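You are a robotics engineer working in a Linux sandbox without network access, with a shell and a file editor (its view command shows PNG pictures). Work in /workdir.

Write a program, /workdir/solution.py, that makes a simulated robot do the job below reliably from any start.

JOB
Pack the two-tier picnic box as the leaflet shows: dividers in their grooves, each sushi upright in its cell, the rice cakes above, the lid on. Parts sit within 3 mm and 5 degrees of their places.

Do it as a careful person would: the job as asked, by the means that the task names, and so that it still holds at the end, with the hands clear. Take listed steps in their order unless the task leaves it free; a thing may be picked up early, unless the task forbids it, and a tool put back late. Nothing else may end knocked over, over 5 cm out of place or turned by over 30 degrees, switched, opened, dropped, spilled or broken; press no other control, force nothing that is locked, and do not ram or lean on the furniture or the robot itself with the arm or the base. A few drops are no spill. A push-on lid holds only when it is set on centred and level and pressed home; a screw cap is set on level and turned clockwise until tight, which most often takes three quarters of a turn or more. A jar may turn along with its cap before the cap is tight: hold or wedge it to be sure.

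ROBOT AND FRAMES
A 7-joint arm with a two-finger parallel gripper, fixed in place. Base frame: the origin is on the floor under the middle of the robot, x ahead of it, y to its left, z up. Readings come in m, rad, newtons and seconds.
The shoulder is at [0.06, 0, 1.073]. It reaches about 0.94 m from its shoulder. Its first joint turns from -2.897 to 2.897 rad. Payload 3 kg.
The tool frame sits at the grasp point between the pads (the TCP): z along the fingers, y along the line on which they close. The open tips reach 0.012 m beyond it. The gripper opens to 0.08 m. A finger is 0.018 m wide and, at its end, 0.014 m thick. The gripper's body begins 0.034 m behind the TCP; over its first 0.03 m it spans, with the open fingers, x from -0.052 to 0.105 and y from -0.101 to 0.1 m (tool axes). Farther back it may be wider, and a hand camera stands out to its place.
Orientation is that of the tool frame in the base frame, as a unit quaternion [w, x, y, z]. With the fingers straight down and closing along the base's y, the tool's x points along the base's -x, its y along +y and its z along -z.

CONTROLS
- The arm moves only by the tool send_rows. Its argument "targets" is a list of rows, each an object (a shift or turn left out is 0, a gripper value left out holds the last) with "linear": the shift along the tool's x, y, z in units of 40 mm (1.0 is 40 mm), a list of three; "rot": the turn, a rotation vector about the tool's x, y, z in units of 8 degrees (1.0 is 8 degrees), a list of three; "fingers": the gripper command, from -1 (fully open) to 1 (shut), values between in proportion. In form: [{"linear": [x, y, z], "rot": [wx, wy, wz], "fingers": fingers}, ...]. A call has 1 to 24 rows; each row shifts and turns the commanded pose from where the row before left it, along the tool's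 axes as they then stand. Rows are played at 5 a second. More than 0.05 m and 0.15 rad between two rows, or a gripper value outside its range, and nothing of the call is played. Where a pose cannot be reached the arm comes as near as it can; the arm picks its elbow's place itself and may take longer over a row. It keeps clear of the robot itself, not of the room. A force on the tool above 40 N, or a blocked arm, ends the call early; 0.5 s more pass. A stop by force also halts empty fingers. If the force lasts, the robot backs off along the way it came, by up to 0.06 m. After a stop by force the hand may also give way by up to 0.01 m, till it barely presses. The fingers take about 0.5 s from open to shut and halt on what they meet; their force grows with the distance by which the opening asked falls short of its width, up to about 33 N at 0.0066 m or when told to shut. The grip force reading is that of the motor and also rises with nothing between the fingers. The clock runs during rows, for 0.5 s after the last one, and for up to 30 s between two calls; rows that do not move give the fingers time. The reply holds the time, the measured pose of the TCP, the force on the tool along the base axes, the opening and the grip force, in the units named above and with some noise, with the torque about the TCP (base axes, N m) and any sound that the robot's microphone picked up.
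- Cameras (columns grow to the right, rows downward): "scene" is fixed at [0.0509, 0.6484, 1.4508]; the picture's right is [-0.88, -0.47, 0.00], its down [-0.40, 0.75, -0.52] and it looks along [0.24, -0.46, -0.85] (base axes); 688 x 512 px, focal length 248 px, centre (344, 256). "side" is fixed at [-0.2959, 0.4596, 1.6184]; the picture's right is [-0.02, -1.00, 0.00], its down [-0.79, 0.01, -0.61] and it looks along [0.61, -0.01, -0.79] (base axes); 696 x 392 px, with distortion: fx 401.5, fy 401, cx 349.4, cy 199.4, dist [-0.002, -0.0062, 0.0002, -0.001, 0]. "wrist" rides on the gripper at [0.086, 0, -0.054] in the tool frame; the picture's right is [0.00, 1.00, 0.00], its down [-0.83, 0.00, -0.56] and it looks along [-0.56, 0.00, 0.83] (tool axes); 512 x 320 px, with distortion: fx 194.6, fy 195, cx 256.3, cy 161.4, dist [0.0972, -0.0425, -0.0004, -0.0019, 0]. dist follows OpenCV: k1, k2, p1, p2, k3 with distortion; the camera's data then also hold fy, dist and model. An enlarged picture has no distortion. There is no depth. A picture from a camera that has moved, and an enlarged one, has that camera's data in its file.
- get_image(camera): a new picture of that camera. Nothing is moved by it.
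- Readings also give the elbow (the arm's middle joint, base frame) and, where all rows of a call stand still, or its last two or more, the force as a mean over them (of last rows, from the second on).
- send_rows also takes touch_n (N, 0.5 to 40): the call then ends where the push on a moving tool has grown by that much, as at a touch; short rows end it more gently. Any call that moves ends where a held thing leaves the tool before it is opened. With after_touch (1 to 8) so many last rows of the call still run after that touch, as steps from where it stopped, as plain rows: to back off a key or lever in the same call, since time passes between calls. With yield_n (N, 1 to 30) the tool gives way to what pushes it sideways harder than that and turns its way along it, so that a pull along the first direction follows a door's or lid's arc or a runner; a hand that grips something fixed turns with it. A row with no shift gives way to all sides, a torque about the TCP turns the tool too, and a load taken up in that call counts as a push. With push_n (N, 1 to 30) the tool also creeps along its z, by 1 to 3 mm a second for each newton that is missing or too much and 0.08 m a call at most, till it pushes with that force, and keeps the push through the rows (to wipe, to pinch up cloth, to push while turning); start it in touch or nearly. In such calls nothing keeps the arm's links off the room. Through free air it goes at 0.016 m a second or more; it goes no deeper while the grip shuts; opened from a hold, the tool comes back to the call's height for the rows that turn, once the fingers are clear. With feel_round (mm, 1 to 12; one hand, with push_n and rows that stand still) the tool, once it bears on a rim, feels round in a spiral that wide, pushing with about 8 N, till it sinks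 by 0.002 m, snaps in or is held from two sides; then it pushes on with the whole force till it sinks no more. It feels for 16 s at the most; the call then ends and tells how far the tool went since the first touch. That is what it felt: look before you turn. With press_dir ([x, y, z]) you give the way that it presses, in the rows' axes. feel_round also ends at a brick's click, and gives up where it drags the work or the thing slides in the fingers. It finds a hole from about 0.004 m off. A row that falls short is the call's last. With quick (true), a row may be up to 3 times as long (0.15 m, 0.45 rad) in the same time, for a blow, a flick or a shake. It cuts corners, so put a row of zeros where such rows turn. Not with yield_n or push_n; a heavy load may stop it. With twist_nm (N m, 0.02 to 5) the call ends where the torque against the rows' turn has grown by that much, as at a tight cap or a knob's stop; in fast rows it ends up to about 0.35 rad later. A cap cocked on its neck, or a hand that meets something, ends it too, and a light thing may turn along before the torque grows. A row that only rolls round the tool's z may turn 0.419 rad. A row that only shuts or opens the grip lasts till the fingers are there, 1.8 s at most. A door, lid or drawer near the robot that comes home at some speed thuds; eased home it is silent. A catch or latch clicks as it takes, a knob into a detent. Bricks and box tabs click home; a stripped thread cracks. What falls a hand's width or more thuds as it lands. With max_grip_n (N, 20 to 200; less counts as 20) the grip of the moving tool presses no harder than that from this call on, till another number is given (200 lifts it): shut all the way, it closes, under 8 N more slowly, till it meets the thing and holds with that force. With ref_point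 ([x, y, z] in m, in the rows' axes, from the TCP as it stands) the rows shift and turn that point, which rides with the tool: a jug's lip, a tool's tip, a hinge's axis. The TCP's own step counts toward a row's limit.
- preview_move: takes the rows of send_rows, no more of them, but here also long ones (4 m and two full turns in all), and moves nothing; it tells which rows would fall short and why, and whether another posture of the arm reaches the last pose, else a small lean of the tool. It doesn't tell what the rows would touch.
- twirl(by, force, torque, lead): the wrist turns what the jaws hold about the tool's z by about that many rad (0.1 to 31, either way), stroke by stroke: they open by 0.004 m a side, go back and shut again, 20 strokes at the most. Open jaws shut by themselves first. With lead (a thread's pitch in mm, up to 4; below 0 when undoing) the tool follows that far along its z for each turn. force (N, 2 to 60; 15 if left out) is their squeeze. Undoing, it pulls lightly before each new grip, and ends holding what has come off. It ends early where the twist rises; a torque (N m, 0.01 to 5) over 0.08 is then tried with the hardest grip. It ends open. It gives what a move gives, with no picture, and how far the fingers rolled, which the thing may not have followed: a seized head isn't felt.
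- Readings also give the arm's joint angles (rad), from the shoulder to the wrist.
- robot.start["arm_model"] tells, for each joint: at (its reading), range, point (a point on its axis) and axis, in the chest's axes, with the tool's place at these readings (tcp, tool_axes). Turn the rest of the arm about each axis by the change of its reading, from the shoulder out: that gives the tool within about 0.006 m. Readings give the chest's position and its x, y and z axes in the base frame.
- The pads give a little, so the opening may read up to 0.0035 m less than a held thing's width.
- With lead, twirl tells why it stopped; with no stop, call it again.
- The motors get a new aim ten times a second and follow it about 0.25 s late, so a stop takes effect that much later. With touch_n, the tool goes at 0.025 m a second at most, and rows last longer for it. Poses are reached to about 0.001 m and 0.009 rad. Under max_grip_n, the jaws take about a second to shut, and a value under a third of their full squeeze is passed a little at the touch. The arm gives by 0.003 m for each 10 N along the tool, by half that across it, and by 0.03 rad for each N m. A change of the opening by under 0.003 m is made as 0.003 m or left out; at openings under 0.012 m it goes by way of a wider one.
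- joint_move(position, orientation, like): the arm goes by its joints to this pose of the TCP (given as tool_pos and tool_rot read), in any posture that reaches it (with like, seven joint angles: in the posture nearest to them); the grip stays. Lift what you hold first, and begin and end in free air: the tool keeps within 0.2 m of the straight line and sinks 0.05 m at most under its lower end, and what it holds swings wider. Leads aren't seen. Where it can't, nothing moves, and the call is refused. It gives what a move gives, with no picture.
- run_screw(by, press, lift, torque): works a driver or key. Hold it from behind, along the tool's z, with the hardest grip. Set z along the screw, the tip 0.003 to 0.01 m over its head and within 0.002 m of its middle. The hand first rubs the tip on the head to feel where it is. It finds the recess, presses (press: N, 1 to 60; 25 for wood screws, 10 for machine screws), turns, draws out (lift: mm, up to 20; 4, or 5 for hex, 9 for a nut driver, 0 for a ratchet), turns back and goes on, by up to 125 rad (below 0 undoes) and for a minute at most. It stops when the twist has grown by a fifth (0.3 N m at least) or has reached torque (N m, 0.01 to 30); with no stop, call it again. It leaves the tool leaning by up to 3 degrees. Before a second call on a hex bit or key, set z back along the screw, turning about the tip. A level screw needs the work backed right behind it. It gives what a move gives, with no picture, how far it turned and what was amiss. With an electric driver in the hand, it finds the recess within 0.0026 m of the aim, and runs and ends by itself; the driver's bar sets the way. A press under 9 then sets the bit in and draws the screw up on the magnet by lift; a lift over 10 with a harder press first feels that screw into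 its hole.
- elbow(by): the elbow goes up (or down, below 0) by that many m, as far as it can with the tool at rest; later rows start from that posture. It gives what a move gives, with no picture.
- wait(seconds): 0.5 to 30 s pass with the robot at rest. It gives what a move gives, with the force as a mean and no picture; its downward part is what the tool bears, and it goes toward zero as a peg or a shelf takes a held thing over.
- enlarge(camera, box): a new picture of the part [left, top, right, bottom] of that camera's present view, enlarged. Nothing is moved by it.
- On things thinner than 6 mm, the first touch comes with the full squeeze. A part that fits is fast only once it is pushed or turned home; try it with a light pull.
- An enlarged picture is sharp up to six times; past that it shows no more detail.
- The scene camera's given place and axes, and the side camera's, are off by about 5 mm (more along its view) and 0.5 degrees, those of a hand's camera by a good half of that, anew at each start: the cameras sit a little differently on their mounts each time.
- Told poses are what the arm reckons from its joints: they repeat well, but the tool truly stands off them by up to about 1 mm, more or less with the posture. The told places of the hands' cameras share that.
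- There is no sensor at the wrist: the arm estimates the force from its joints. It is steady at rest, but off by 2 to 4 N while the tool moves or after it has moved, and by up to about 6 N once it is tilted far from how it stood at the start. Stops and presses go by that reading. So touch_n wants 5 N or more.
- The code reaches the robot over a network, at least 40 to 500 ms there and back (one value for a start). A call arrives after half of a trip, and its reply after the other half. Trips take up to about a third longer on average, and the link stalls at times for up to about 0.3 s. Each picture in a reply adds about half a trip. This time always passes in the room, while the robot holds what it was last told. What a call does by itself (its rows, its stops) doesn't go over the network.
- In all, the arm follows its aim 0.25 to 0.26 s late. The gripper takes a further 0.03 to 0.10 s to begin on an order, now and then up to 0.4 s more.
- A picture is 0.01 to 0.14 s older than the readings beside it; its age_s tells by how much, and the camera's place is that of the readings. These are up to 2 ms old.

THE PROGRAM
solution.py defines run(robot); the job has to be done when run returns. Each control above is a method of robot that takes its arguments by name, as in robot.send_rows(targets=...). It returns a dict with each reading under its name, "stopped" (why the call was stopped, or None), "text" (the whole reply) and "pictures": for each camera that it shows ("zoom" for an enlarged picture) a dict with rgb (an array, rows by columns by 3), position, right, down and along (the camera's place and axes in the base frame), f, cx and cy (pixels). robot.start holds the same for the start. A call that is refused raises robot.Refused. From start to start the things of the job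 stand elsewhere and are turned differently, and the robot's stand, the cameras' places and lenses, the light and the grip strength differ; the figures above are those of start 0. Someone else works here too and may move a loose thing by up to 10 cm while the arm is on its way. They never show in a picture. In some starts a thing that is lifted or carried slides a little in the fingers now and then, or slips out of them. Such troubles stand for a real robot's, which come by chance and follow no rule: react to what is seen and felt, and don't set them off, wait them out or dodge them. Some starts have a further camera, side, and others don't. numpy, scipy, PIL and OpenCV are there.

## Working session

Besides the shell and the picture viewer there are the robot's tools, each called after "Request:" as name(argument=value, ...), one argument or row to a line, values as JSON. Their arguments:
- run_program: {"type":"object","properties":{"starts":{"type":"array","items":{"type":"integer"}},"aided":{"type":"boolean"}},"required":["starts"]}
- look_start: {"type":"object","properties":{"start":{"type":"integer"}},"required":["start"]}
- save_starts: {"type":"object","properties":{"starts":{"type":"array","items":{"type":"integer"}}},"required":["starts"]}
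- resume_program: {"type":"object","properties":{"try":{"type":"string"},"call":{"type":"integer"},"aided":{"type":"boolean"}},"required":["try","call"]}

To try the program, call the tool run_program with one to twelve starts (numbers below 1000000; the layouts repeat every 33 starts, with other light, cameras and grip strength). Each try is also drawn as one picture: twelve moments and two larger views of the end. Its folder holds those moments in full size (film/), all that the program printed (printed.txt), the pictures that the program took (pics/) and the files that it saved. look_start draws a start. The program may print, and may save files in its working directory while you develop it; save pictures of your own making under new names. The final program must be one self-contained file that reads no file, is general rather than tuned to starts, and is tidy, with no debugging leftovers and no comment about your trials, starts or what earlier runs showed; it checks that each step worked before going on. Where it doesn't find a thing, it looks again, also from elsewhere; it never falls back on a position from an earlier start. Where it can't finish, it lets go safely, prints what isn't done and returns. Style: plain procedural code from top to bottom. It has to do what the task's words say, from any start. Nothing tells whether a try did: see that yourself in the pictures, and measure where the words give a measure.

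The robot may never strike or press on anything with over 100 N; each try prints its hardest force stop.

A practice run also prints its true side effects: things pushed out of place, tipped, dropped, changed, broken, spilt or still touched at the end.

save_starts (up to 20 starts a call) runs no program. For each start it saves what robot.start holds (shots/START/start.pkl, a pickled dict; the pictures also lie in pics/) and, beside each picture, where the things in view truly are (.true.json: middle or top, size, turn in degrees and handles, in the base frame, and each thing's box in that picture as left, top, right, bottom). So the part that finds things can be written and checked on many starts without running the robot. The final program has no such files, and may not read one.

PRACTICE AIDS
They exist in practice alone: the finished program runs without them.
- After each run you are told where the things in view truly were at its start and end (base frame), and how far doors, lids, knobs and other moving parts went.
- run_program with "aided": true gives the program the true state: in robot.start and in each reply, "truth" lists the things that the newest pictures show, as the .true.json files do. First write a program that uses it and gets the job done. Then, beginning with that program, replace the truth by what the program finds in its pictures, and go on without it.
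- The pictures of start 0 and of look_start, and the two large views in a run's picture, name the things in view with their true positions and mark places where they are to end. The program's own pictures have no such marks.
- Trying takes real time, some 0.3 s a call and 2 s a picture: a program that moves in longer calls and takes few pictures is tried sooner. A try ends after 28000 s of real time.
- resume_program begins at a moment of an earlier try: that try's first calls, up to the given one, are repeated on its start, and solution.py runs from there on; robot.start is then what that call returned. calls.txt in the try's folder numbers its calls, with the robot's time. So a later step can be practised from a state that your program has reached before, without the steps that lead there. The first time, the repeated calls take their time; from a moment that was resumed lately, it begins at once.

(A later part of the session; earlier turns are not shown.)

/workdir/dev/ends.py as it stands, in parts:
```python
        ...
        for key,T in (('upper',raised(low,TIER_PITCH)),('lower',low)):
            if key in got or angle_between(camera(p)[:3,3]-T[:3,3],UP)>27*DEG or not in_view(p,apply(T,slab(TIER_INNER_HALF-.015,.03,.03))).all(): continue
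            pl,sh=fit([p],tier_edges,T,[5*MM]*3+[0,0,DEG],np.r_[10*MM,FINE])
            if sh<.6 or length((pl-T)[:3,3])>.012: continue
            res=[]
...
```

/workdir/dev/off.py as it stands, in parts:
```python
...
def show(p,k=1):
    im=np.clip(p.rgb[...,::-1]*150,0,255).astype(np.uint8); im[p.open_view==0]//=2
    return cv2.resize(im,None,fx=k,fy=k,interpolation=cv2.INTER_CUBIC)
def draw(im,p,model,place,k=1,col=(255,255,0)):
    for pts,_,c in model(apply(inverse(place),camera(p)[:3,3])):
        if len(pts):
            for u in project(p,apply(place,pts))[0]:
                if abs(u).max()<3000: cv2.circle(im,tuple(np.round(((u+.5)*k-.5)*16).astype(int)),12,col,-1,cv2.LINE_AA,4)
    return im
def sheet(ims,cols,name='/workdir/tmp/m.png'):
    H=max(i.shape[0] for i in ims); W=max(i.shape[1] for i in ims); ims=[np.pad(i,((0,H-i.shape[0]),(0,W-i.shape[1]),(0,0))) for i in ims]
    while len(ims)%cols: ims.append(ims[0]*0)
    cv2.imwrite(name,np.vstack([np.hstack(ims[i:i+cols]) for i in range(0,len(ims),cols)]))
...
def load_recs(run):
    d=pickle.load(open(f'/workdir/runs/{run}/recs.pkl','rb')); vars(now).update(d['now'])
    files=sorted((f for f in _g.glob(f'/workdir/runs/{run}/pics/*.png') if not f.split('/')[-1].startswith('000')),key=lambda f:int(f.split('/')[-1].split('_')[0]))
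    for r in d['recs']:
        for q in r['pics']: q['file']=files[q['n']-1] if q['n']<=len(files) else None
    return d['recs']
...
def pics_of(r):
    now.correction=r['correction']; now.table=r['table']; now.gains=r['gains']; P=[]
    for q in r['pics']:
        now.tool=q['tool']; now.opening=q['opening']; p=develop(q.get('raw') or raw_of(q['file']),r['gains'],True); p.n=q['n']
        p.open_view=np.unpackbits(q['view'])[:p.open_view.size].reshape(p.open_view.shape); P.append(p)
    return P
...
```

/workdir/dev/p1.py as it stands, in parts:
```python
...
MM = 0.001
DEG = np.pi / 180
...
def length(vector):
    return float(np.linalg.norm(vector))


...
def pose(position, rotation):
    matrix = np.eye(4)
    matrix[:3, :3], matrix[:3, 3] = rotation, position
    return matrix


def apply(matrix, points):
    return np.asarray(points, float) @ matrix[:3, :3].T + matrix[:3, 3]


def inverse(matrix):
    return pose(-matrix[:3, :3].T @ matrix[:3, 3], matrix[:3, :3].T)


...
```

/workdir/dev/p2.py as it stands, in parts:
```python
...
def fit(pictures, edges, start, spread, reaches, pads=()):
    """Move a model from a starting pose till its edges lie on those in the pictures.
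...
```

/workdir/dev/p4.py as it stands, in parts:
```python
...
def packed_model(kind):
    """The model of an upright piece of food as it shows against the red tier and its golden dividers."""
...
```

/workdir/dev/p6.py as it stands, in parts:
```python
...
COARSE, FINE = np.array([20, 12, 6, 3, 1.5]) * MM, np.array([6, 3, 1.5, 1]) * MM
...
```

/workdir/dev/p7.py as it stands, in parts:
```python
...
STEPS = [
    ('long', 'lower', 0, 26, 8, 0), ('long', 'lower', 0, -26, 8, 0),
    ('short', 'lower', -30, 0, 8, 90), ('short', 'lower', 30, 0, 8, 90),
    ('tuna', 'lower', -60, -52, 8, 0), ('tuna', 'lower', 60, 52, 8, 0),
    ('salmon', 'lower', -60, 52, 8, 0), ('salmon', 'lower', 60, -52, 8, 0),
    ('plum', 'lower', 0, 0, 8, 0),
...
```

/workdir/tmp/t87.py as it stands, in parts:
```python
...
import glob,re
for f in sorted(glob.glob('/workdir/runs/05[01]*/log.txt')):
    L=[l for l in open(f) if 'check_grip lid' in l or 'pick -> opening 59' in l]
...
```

View /workdir/tmp/m.png

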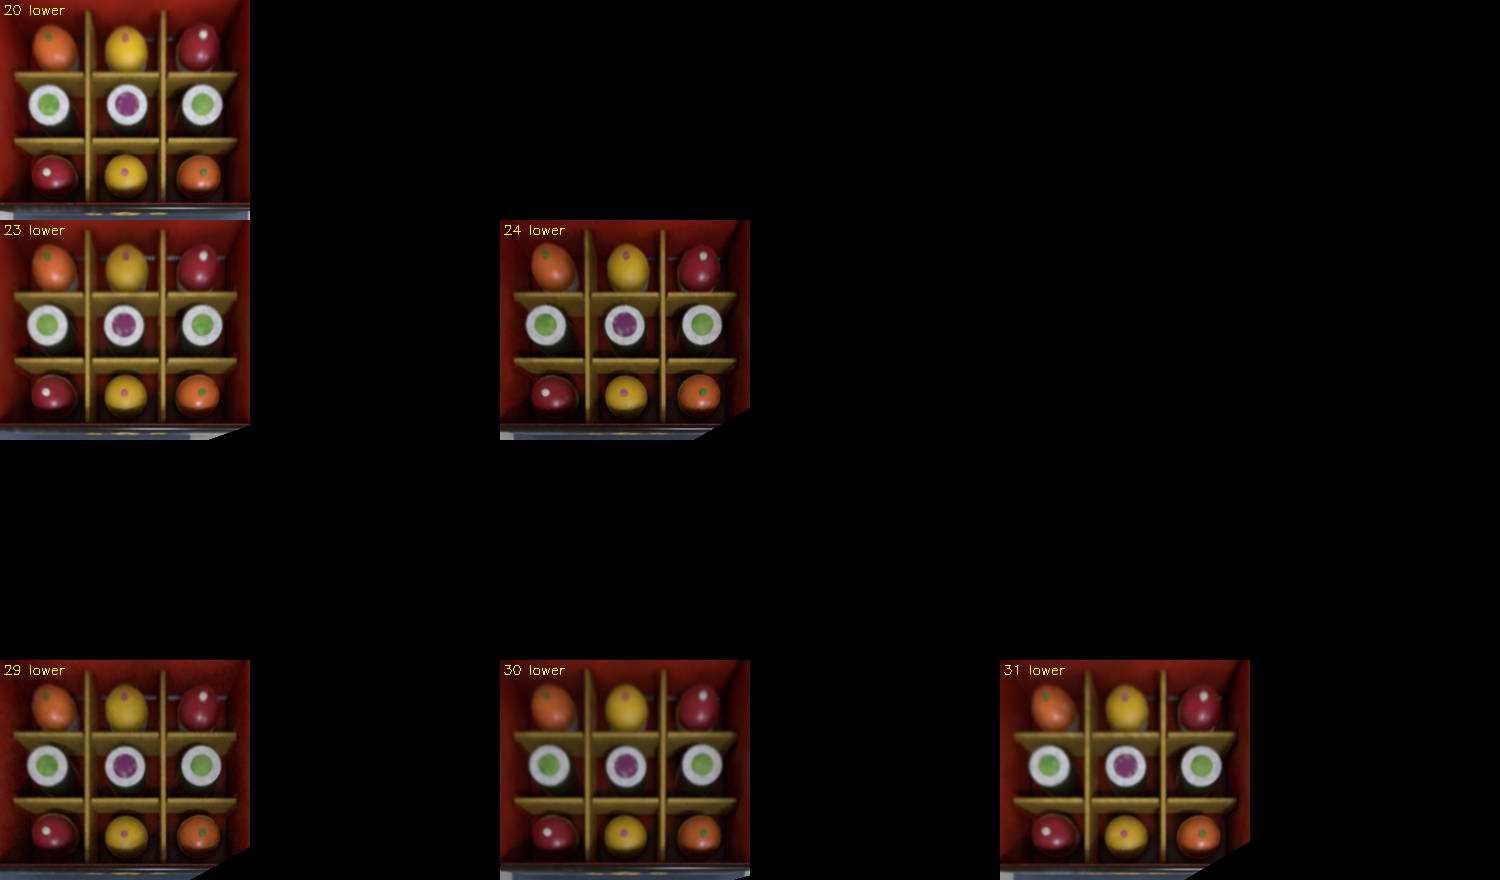

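```bash
cd /workdir; sed -i 's/>27\*DEG or not in_view(p,apply(T,slab(TIER_INNER_HALF-.015,.03,.03))).all()/>42*DEG or not in_view(p,apply(T,slab([.05,.045],.03,.03))).all()/; s/if sh<.6 or length((pl-T)\[:3,3\])>.012/if sh<.55 or length((pl-T)[:3,3])>.015/' dev/ends.py; cat > tmp/in53.txt <<'E'
20 -43 662 317
21 -45 584 371
22 62 590 412
23 146 596 331
24 -45 619 265
25 -45 654 301
26 -42 619 479
27 134 534 409
28 -45 548 406
29 -29 499 446
30 -45 584 371
31 -90 725 -200
E
python3 dev/ends.py 053 < tmp/in53.txt
```

```text
20 pink:1.7 pink:2.0 green:1.4 green:1.9 plum:1.6
21 pink:1.7 pink:1.3 green:1.9 green:1.3 plum:1.2
22
23 pink:1.0 pink:2.8 green:2.1 green:1.8 plum:0.7
24 pink:2.2 pink:2.3 green:1.6 green:1.6 plum:0.3
25 plum:0.7
26 plum:1.4
27
28 pink:3.2 pink:1.1 green:0.7 green:0.1
29 pink:2.6 pink:1.6 green:1.3 green:0.4 plum:1.2
30 pink:2.0 pink:2.4 green:1.6 green:1.5 plum:2.1
31 plum:1.7
```

View /workdir/tmp/m.png

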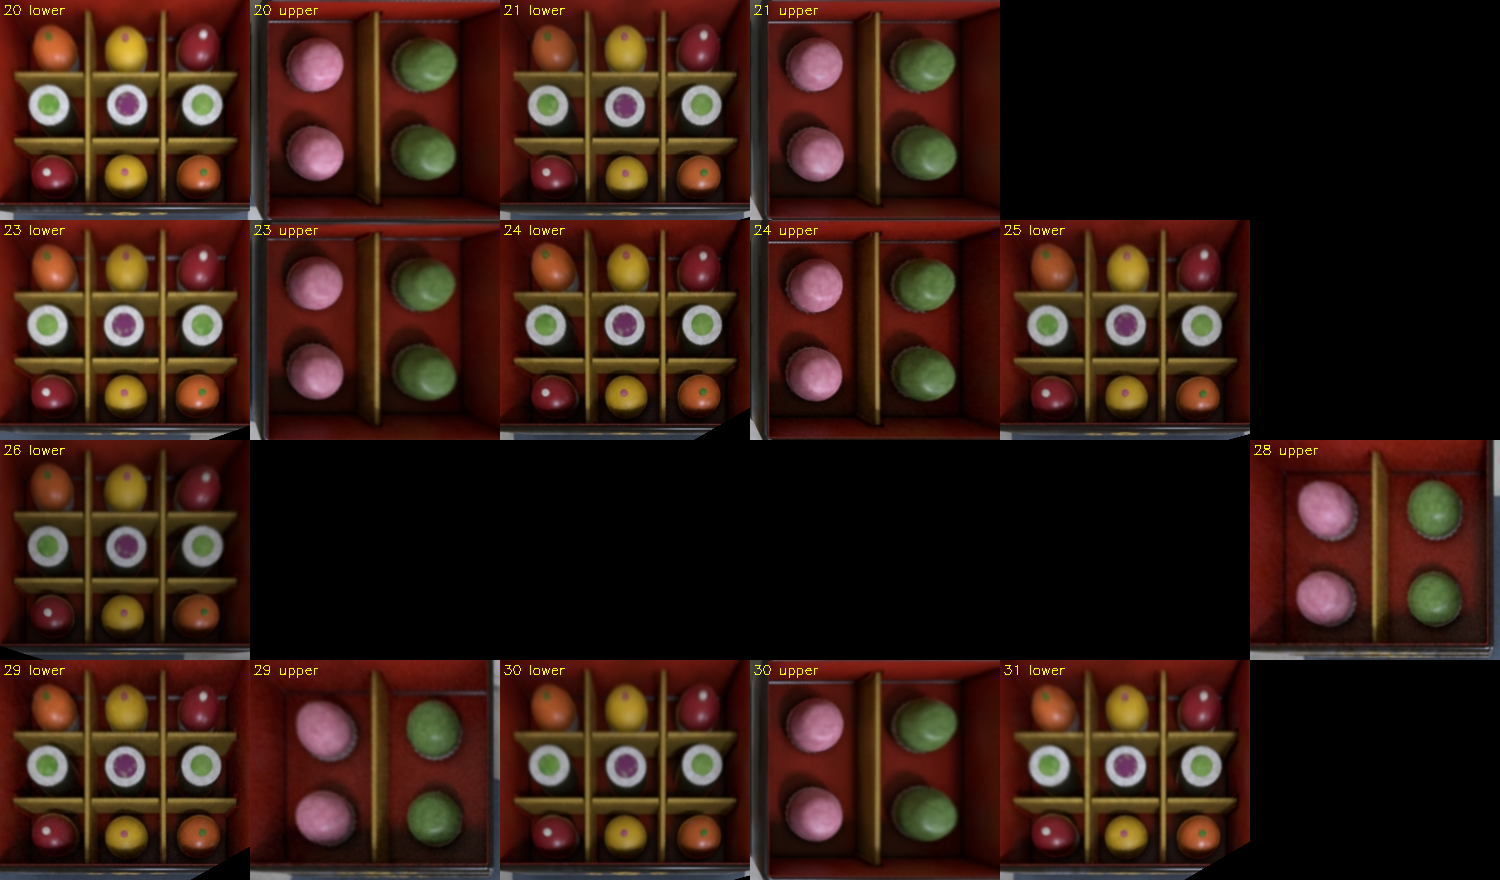

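```bash
cd /workdir; grep -H "fit inspect \(pink\|green\).*ERR" runs/0[3-5]*/log.txt | sed 's/runs\///; s/\/log.txt//' | cut -c1-170 | tail -30; grep -c "pink.*ERR" runs/052*/log.txt | tr '\n' ' '; cat dev/x15.py | head -40
```

```text
runs/052_start146/log.txt:0 runs/052_start149/log.txt:0 runs/052_start171/log.txt:0 runs/052_start172/log.txt:0 runs/052_start173/log.txt:0 runs/052_start174/log.txt:0 runs/052_start175/log.txt:0 runs/052_start176/log.txt:0 runs/052_start177/log.txt:0 runs/052_start178/log.txt:0 runs/052_start179/log.txt:0 runs/052_start180/log.txt:0 _INJ.rate = {'food': 0.45, 'div': 0.0, 'lid': 1.0, 'upper': 0.7}
_pick2 = pick
def pick(thing, *a):
    global _SPAN
    _SPAN = (0.05, 0.5) if thing.kind in FOOD and thing.kind not in ('pink', 'green') else (0.2, 1.0)
    return _pick2(thing, *a)
```

```bash
cd /workdir; python3 - <<'E'
import glob,json,collections,pickle
c=collections.Counter(); n=collections.Counter()
for f in glob.glob('shots/*/pics/*.true.json'):
    d=json.load(open(f)); d=d if isinstance(d,list) else d.get('things',d)
    n[len(d)]+=1
    for t in d: c[t['name']]+=1
print(c,n)
c=collections.Counter(); n=collections.Counter()
for f in glob.glob('runs/052*/recs.pkl'):
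    for r in pickle.load(open(f,'rb'))['recs']:
        n[len(r['truth'])]+=1
        for t in r['truth']: c[t['name']]+=1
print(c,n)
E
```

```text
Counter({'long notched divider': 120, 'short notched divider': 120, 'salmon sushi': 120, 'tuna sushi': 120, 'egg sushi': 120, 'cucumber roll': 120, 'lower tier': 60, 'upper tier': 60, 'picnic box lid': 60, 'plain divider': 60}) Counter({16: 60})
Counter({'long notched divider': 4378, 'short notched divider': 4378, 'salmon sushi': 4378, 'tuna sushi': 4378, 'egg sushi': 4378, 'cucumber roll': 4378, 'lower tier': 2189, 'upper tier': 2189, 'picnic box lid': 2189, 'plain divider': 2189}) Counter({16: 2189})
```

```bash
cd /workdir; cat > tmp/t99.py <<'E'
import sys; sys.path.insert(0,'/workdir/dev')
from off import *
import glob
A=[];ims=[]
for run in sorted(glob.glob('/workdir/runs/052_*')):
    run=run.split('/')[-1]; R=load_recs(run)
    r=[r for r in R if r['tag']=='examine' and r['kind']=='upper'][-1]; P=pics_of(r)
    ins=[r for r in R if r['tag']=='refit' and r['kind']=='upper'][-1:]; 
    P2=[p for q in ins for p in pics_of(q)]
    T,sh=fit(P+P2,tier_edges,r['place'],[3*MM]*3+[0,0,DEG],FINE)
    I=[q for q in R if q['tag']=='inspect' and q['kind'] in('pink','green')]
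    row=[]
    for k,t,cx,cy,cz,_ in STEPS[15:19]:
        for flip in (1,-1):
            goal=pose(apply(T,np.array([flip*cx,flip*cy,cz])*MM),T[:3,:3])
            near=[q for q in I if q['kind']==k and length((q['start']-goal)[:2,3])<.01]
            if near: break
        q,s=fit(P+P2,packed_model(k),goal,[10*MM,10*MM,5*MM,0,0,0],FINE)
        own=near[-2 if 0 else -1]['place']
        d=(inverse(goal)@q)[:3,3]*1e3*[flip,flip,1]; o=(inverse(goal)@own)[:2,3]*1e3*flip
        row.append([*d,*o,s])
        if run[-3:] in('172','175'):
            pass
    if run[-3:] in ('172','175','177'):
        for p in P:
            im=show(p,1.3)
            for k,t,cx,cy,cz,_ in STEPS[15:19]: draw(im,p,packed_model(k),pose(apply(T,np.array([cx,cy,cz])*MM),T[:3,:3]),1.3)
            ims.append(draw(im,p,tier_edges,T,1.3))
    A.append(row); print(run,f'{sh:.2f}',' | '.join(f'{np.round(x[:3],1)} {np.round(x[3:5],1)}' for x in np.array(row)))
A=np.array(A); print(A.mean(0),A.std(0),np.linalg.norm(A[...,:2],axis=2).max(0),sep='\n'); sheet(ims,2)
E
python3 tmp/t99.py
```

```text
052_start146 0.97 [0.8 0.6 1.4] [-0.4  0.9] | [ 0.3 -0.2  1.6] [0.2 0.4] | [-0.  -0.2  1.3] [-0.7 -0.6] | [ 0.1 -1.   2.2] [ 0.6 -0.4]
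052_start149 0.92 [ 0.8 -0.1 -0. ] [-0.2 -0.6] | [-1.1 -0.9  0.6] [-1.1 -0.4] | [ 0.7 -0.2  0.6] [ 0.1 -0.5] | [-0.9 -0.1  0.9] [-1.3  0.5]
052_start171 0.97 [-0.4  1.2  2.2] [-0.4  0.7] | [0.8 0.2 2. ] [ 0.7 -0.4] | [0.2 0.1 1.9] [-0.2 -0.2] | [ 0.5 -0.3  1.4] [ 0.8 -0.9]
052_start172 0.91 [ 0.9 -0.3  0.8] [-0.1 -0.5] | [-0.2  0.2  1.5] [0.4 0.6] | [-0.2 -0.8  1. ] [-0.3 -1.2] | [ 0.6 -0.6  1.5] [ 0.4 -0.4]
052_start173 0.92 [ 0.3 -0.6  0.3] [-0.9 -1. ] | [-0.1 -0.3  0.8] [-0.3 -0. ] | [0.5 0.4 0.6] [-0.1  0.1] | [ 0.7 -1.   0.9] [-0.  -0.8]
052_start174 0.85 [-0.4  0.2  1.2] [-0.3  1. ] | [-0.4 -0.6  1.7] [-0.1  0.2] | [-0.6 -0.7  1.2] [-0.4 -0.3] | [-0.1 -0.8  1.8] [ 0.1 -0.4]
052_start175 0.91 [ 0.3 -0.   0.8] [-0.   0.4] | [-0.2 -0.9  1.2] [-0.3 -0.7] | [-0.4  0.4  1. ] [0.4 1. ] | [ 0.2 -0.6  1.2] [ 0.3 -0.1]
052_start176 0.99 [-0.3 -0.2  0.4] [-0.3  0.4] | [ 0.4 -0.5  1.4] [-0.1 -0.2] | [-0.3 -0.3  0.6] [-0.3 -0.6] | [ 0.4 -0.5  1.6] [ 0.6 -0. ]
052_start177 1.00 [0.5 0.1 1.3] [-0.6  0.8] | [0.3 0.3 1.6] [-0.6  0.2] | [ 0.5 -0.   1.9] [-0.5 -0.1] | [ 0.  -0.3  1.3] [-0.3 -0.2]
052_start178 0.89 [ 0.7 -0.6  0.3] [ 0.1 -0.1] | [-0.1 -0.6  1. ] [-0.8 -0.1] | [-0.5  0.2  0.6] [-0.8  0.8] | [-0.2  0.   1.1] [-0.5  0.6]
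052_start179 0.96 [-0.6 -0.6  0.6] [-1.7 -0.1] | [ 0.3 -0.9  1.6] [-0.2 -0.3] | [ 0.4 -0.3  1. ] [ 0.  -0.9] | [-0.2 -0.5  1.9] [-0.6 -0.2]
052_start180 0.94 [-0.3  0.3 -0. ] [-1.2  0.3] | [-0.1  0.4  0.8] [-0.1  1. ] | [-0.4  0.7  0.6] [-0.3  0.7] | [-0.3  0.3  1. ] [0.  0.4]
[[ 0.1935 -0.0046  0.7848 -0.5007  0.1832  0.4571]
 [-0.0206 -0.3165  1.322  -0.1845  0.0295  0.4898]
 [-0.0146 -0.0569  1.0176 -0.2531 -0.1498  0.5019]
 [ 0.0731 -0.4371  1.4084  0.0249 -0.1596  0.5906]]
[[0.5391 0.5302 0.6416 0.5062 0.6159 0.0493]
 [0.4529 0.4692 0.412  0.4844 0.4599 0.0443]
 [0.4287 0.4458 0.4533 0.3177 0.6624 0.031 ]
 [0.4426 0.3869 0.3878 0.5838 0.4531 0.0411]]
[1.3177 1.4329 0.9558 1.239 ]
```

View /workdir/tmp/m.png

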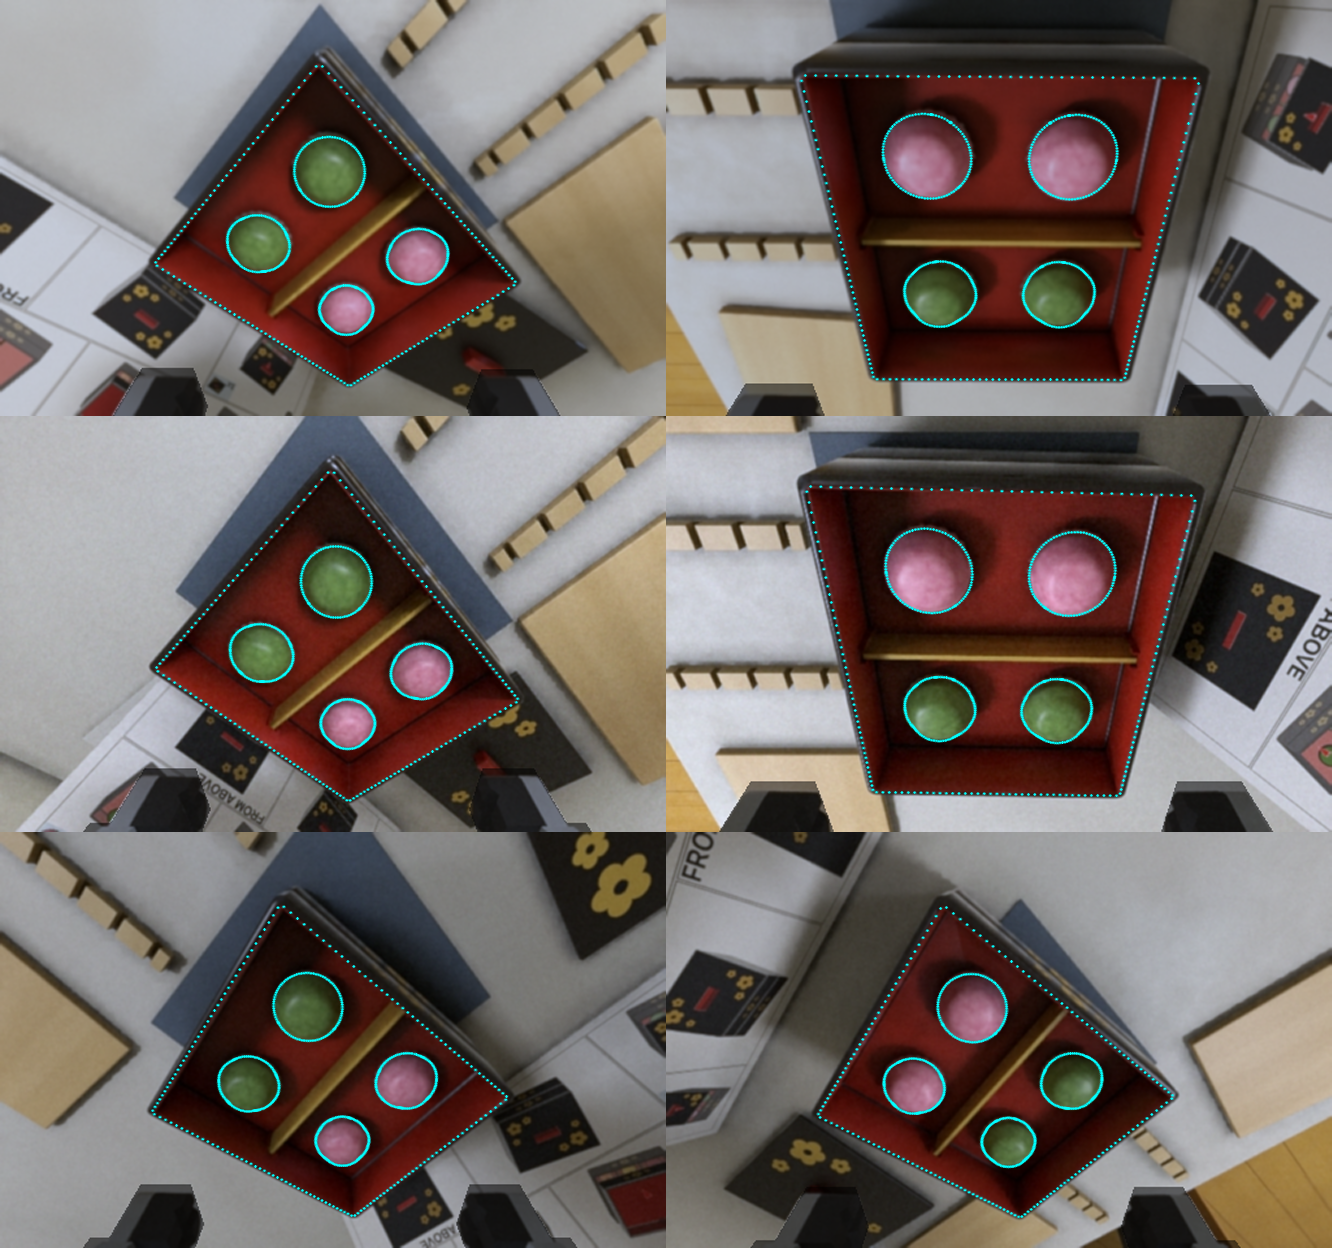

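```bash
cd /workdir && wc -l solution.py && cmp solution.py bak/solution_053.py && echo same && python3 dev/lint.py 2>&1 | tail -5; ls; ls dev; grep -n "open(\|np.save\|imwrite\|pickle\|truth" solution.py | head
```

```text
2483 solution.py
same
unused ['run']
dups []
tier_edges unused {'eye'} undefined set() shadows set()
match_end unused {'eye'} undefined set() shadows set()
now never read []
__pycache__
bak
dev
pics
runs
shots
solution.py
start0
tmp
ba.py
build.sh
cap.py
cap2.py
common.py
dbg.py
e1.py
e2.py
e3.py
ed.py
ends.py
fin.py
inj.py
lastpics.py
lg.sh
lib0.py
lint.py
meas.py
mont.py
off.py
p1.py
p2.py
p3.py
p4.py
p5.py
p6.py
p6b.py
p7.py
sm.py
ver.py
vr.py
x1.py
x10.py
x11.py
x12.py
x13.py
x14.py
x15.py
x16.py
x17.py
x18.py
x2.py
x20.py
x21.py
x3.py
x4.py
x5.py
x6.py
x7.py
x8.py
x9.py
```

```bash
cd /workdir && cat dev/ends.py; echo ------; cat dev/ver.py; echo -----; cat tmp/in53.txt; echo ----; cat dev/fin.py
```

```text
# ends.py NNN < "start yaw x y" lines : last whole views of the filled tiers, with plum and cake offsets (mm)
import sys; sys.path.insert(0,'/workdir/dev')
from off import *
import glob
ims=[]; now.tool=np.eye(4); now.opening=0.08
for l in sys.stdin:
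    s,yaw,x,y=l.split()[:4]; run=f'/workdir/runs/{sys.argv[1]}_start{s}'; low=pose([float(x)*MM,float(y)*MM,.742],spin(float(yaw)*DEG)); low=facing(low,low[:3,3])
    files=sorted((f for f in glob.glob(f'{run}/pics/*.png') if 'zoom' in f or 'wrist' in f),key=lambda f:int(f.split('/')[-1].split('_')[0]))
    got={}; G=balance([raw_of(files[1])]); txt=s
    for f in files[::-1][:130]:
        if len(got)==2: break
        p=develop(raw_of(f),G,False)
        for key,T in (('upper',raised(low,TIER_PITCH)),('lower',low)):
            if key in got or angle_between(camera(p)[:3,3]-T[:3,3],UP)>42*DEG or not in_view(p,apply(T,slab([.05,.045],.03,.03))).all(): continue
            pl,sh=fit([p],tier_edges,T,[5*MM]*3+[0,0,DEG],np.r_[10*MM,FINE])
            if sh<.55 or length((pl-T)[:3,3])>.015: continue
            res=[]
            for k,t,cx,cy,cz,_ in STEPS:
                if k in FOOD and t==key:
                    goal=pl@pose(np.array([cx,cy,cz])*MM,np.eye(3)); q,sh=fit([p],packed_model(k),goal,[10*MM,10*MM,0,0,0,0],FINE)
                    res.append((k,length((q-goal)[:2,3])*1e3,sh))
            if np.sum([r[2]<.35 for r in res])>(key=='lower'): continue
            g=np.mgrid[-.1:.1:.0008,-.088:.088:.0008].transpose(2,1,0)[::-1]
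            sp=project(p,apply(pl,np.dstack([g,np.full(g.shape[:2],.03)])))[0].astype(np.float32)
            got[key]=caption(cv2.remap(show(p),sp[...,0],sp[...,1],cv2.INTER_LINEAR),s+' '+key)
            txt+=''.join(f' {k}:{e:.1f}' for k,e,_ in res if k in('plum','pink','green'))
    print(txt); ims+=[got.get(k,np.zeros((220,250,3),np.uint8)) for k in ('lower','upper')]
sheet(ims,6)
------
# ver.py: lines "start yaw lower upper lid long*2 short*2 plain salmon*2 tuna*2 egg*2 cucumber*2" (x y in mm)
import sys,numpy as np
K='upper lid long long short short plain salmon salmon tuna tuna egg egg cucumber cucumber'.split()
CELL=dict(tuna=[(-60,-52),(60,52)],salmon=[(-60,52),(60,-52)],cucumber=[(-60,0),(60,0)],egg=[(0,52),(0,-52)],long=[(0,26),(0,-26)],short=[(30,0),(-30,0)],plain=[(0,0)],upper=[(0,0)],lid=[(0,0)])
for l in sys.stdin:
    v=[float(x) for x in l.split()]; a=np.radians(v[1]); P=np.array(v[2:]).reshape(-1,2); R=np.array([[np.cos(a),np.sin(a)],[-np.sin(a),np.cos(a)]]); out=[]
    for k,p in zip(K,P[1:]):
        q=R@(p-P[1 if k in('lid','plain') else 0]); out.append((min(np.hypot(*(q-c)) for c in CELL[k]),k))
    print(int(v[0]),'worst %.1f %s'%max(out),' '.join('%.1f'%e for e,_ in out))
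-----
20 -43 662 317
21 -45 584 371
22 62 590 412
23 146 596 331
24 -45 619 265
25 -45 654 301
26 -42 619 479
27 134 534 409
28 -45 548 406
29 -29 499 446
30 -45 584 371
31 -90 725 -200
----
# fin.py RUN... : true offsets (mm) of the parts from their places, from the truth last seen
import sys,pickle,numpy as np,glob
CELL=dict(tuna=[(-60,-52),(60,52)],salmon=[(-60,52),(60,-52)],plum=[(0,0)],cucumber=[(-60,0),(60,0)],egg=[(0,52),(0,-52)],pink=[(-45,37),(-45,-37),(45,37),(45,-37)],green=[(45,37),(45,-37),(-45,37),(-45,-37)],long=[(0,26),(0,-26)],short=[(30,0),(-30,0)],plain=[(0,0)],upper=[(0,0)],lid=[(0,0)])
for run in sys.argv[1:]:
    R=pickle.load(open(f'{run}/recs.pkl','rb'))['recs']; res={}
    for r in R:
        T=r['truth']; low=[t for t in T if 'lower' in t['name']]; up=[t for t in T if 'upper' in t['name']]
        if not low: continue
        for t in T:
            k=next((k for k in CELL if k in t['name']),None)
            if not k: continue
            h=up[0] if k in('plain','pink','green','lid') and up else low[0]
            a=np.radians(h['yaw']); d=(np.array(t['centre'])-h['centre'])*1e3; x,y=d[0]*np.cos(a)+d[1]*np.sin(a),-d[0]*np.sin(a)+d[1]*np.cos(a)
            c=min(CELL[k],key=lambda c:np.hypot(x-c[0],y-c[1])); e=np.hypot(x-c[0],y-c[1])
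            if e<12 and d[2]<(52 if k in('upper','lid') else 5): res[k,c]=(e,t['tilt'])
    out={}
    for (k,c),(e,tl) in res.items(): out.setdefault(k,[]).append(f'{e:.1f}'+(f't{tl}' if tl>1 else ''))
    print(run[-3:],'max %.1f'%max(e for e,_ in res.values()),' '.join(k[:3]+':'+','.join(v) for k,v in out.items()))
```

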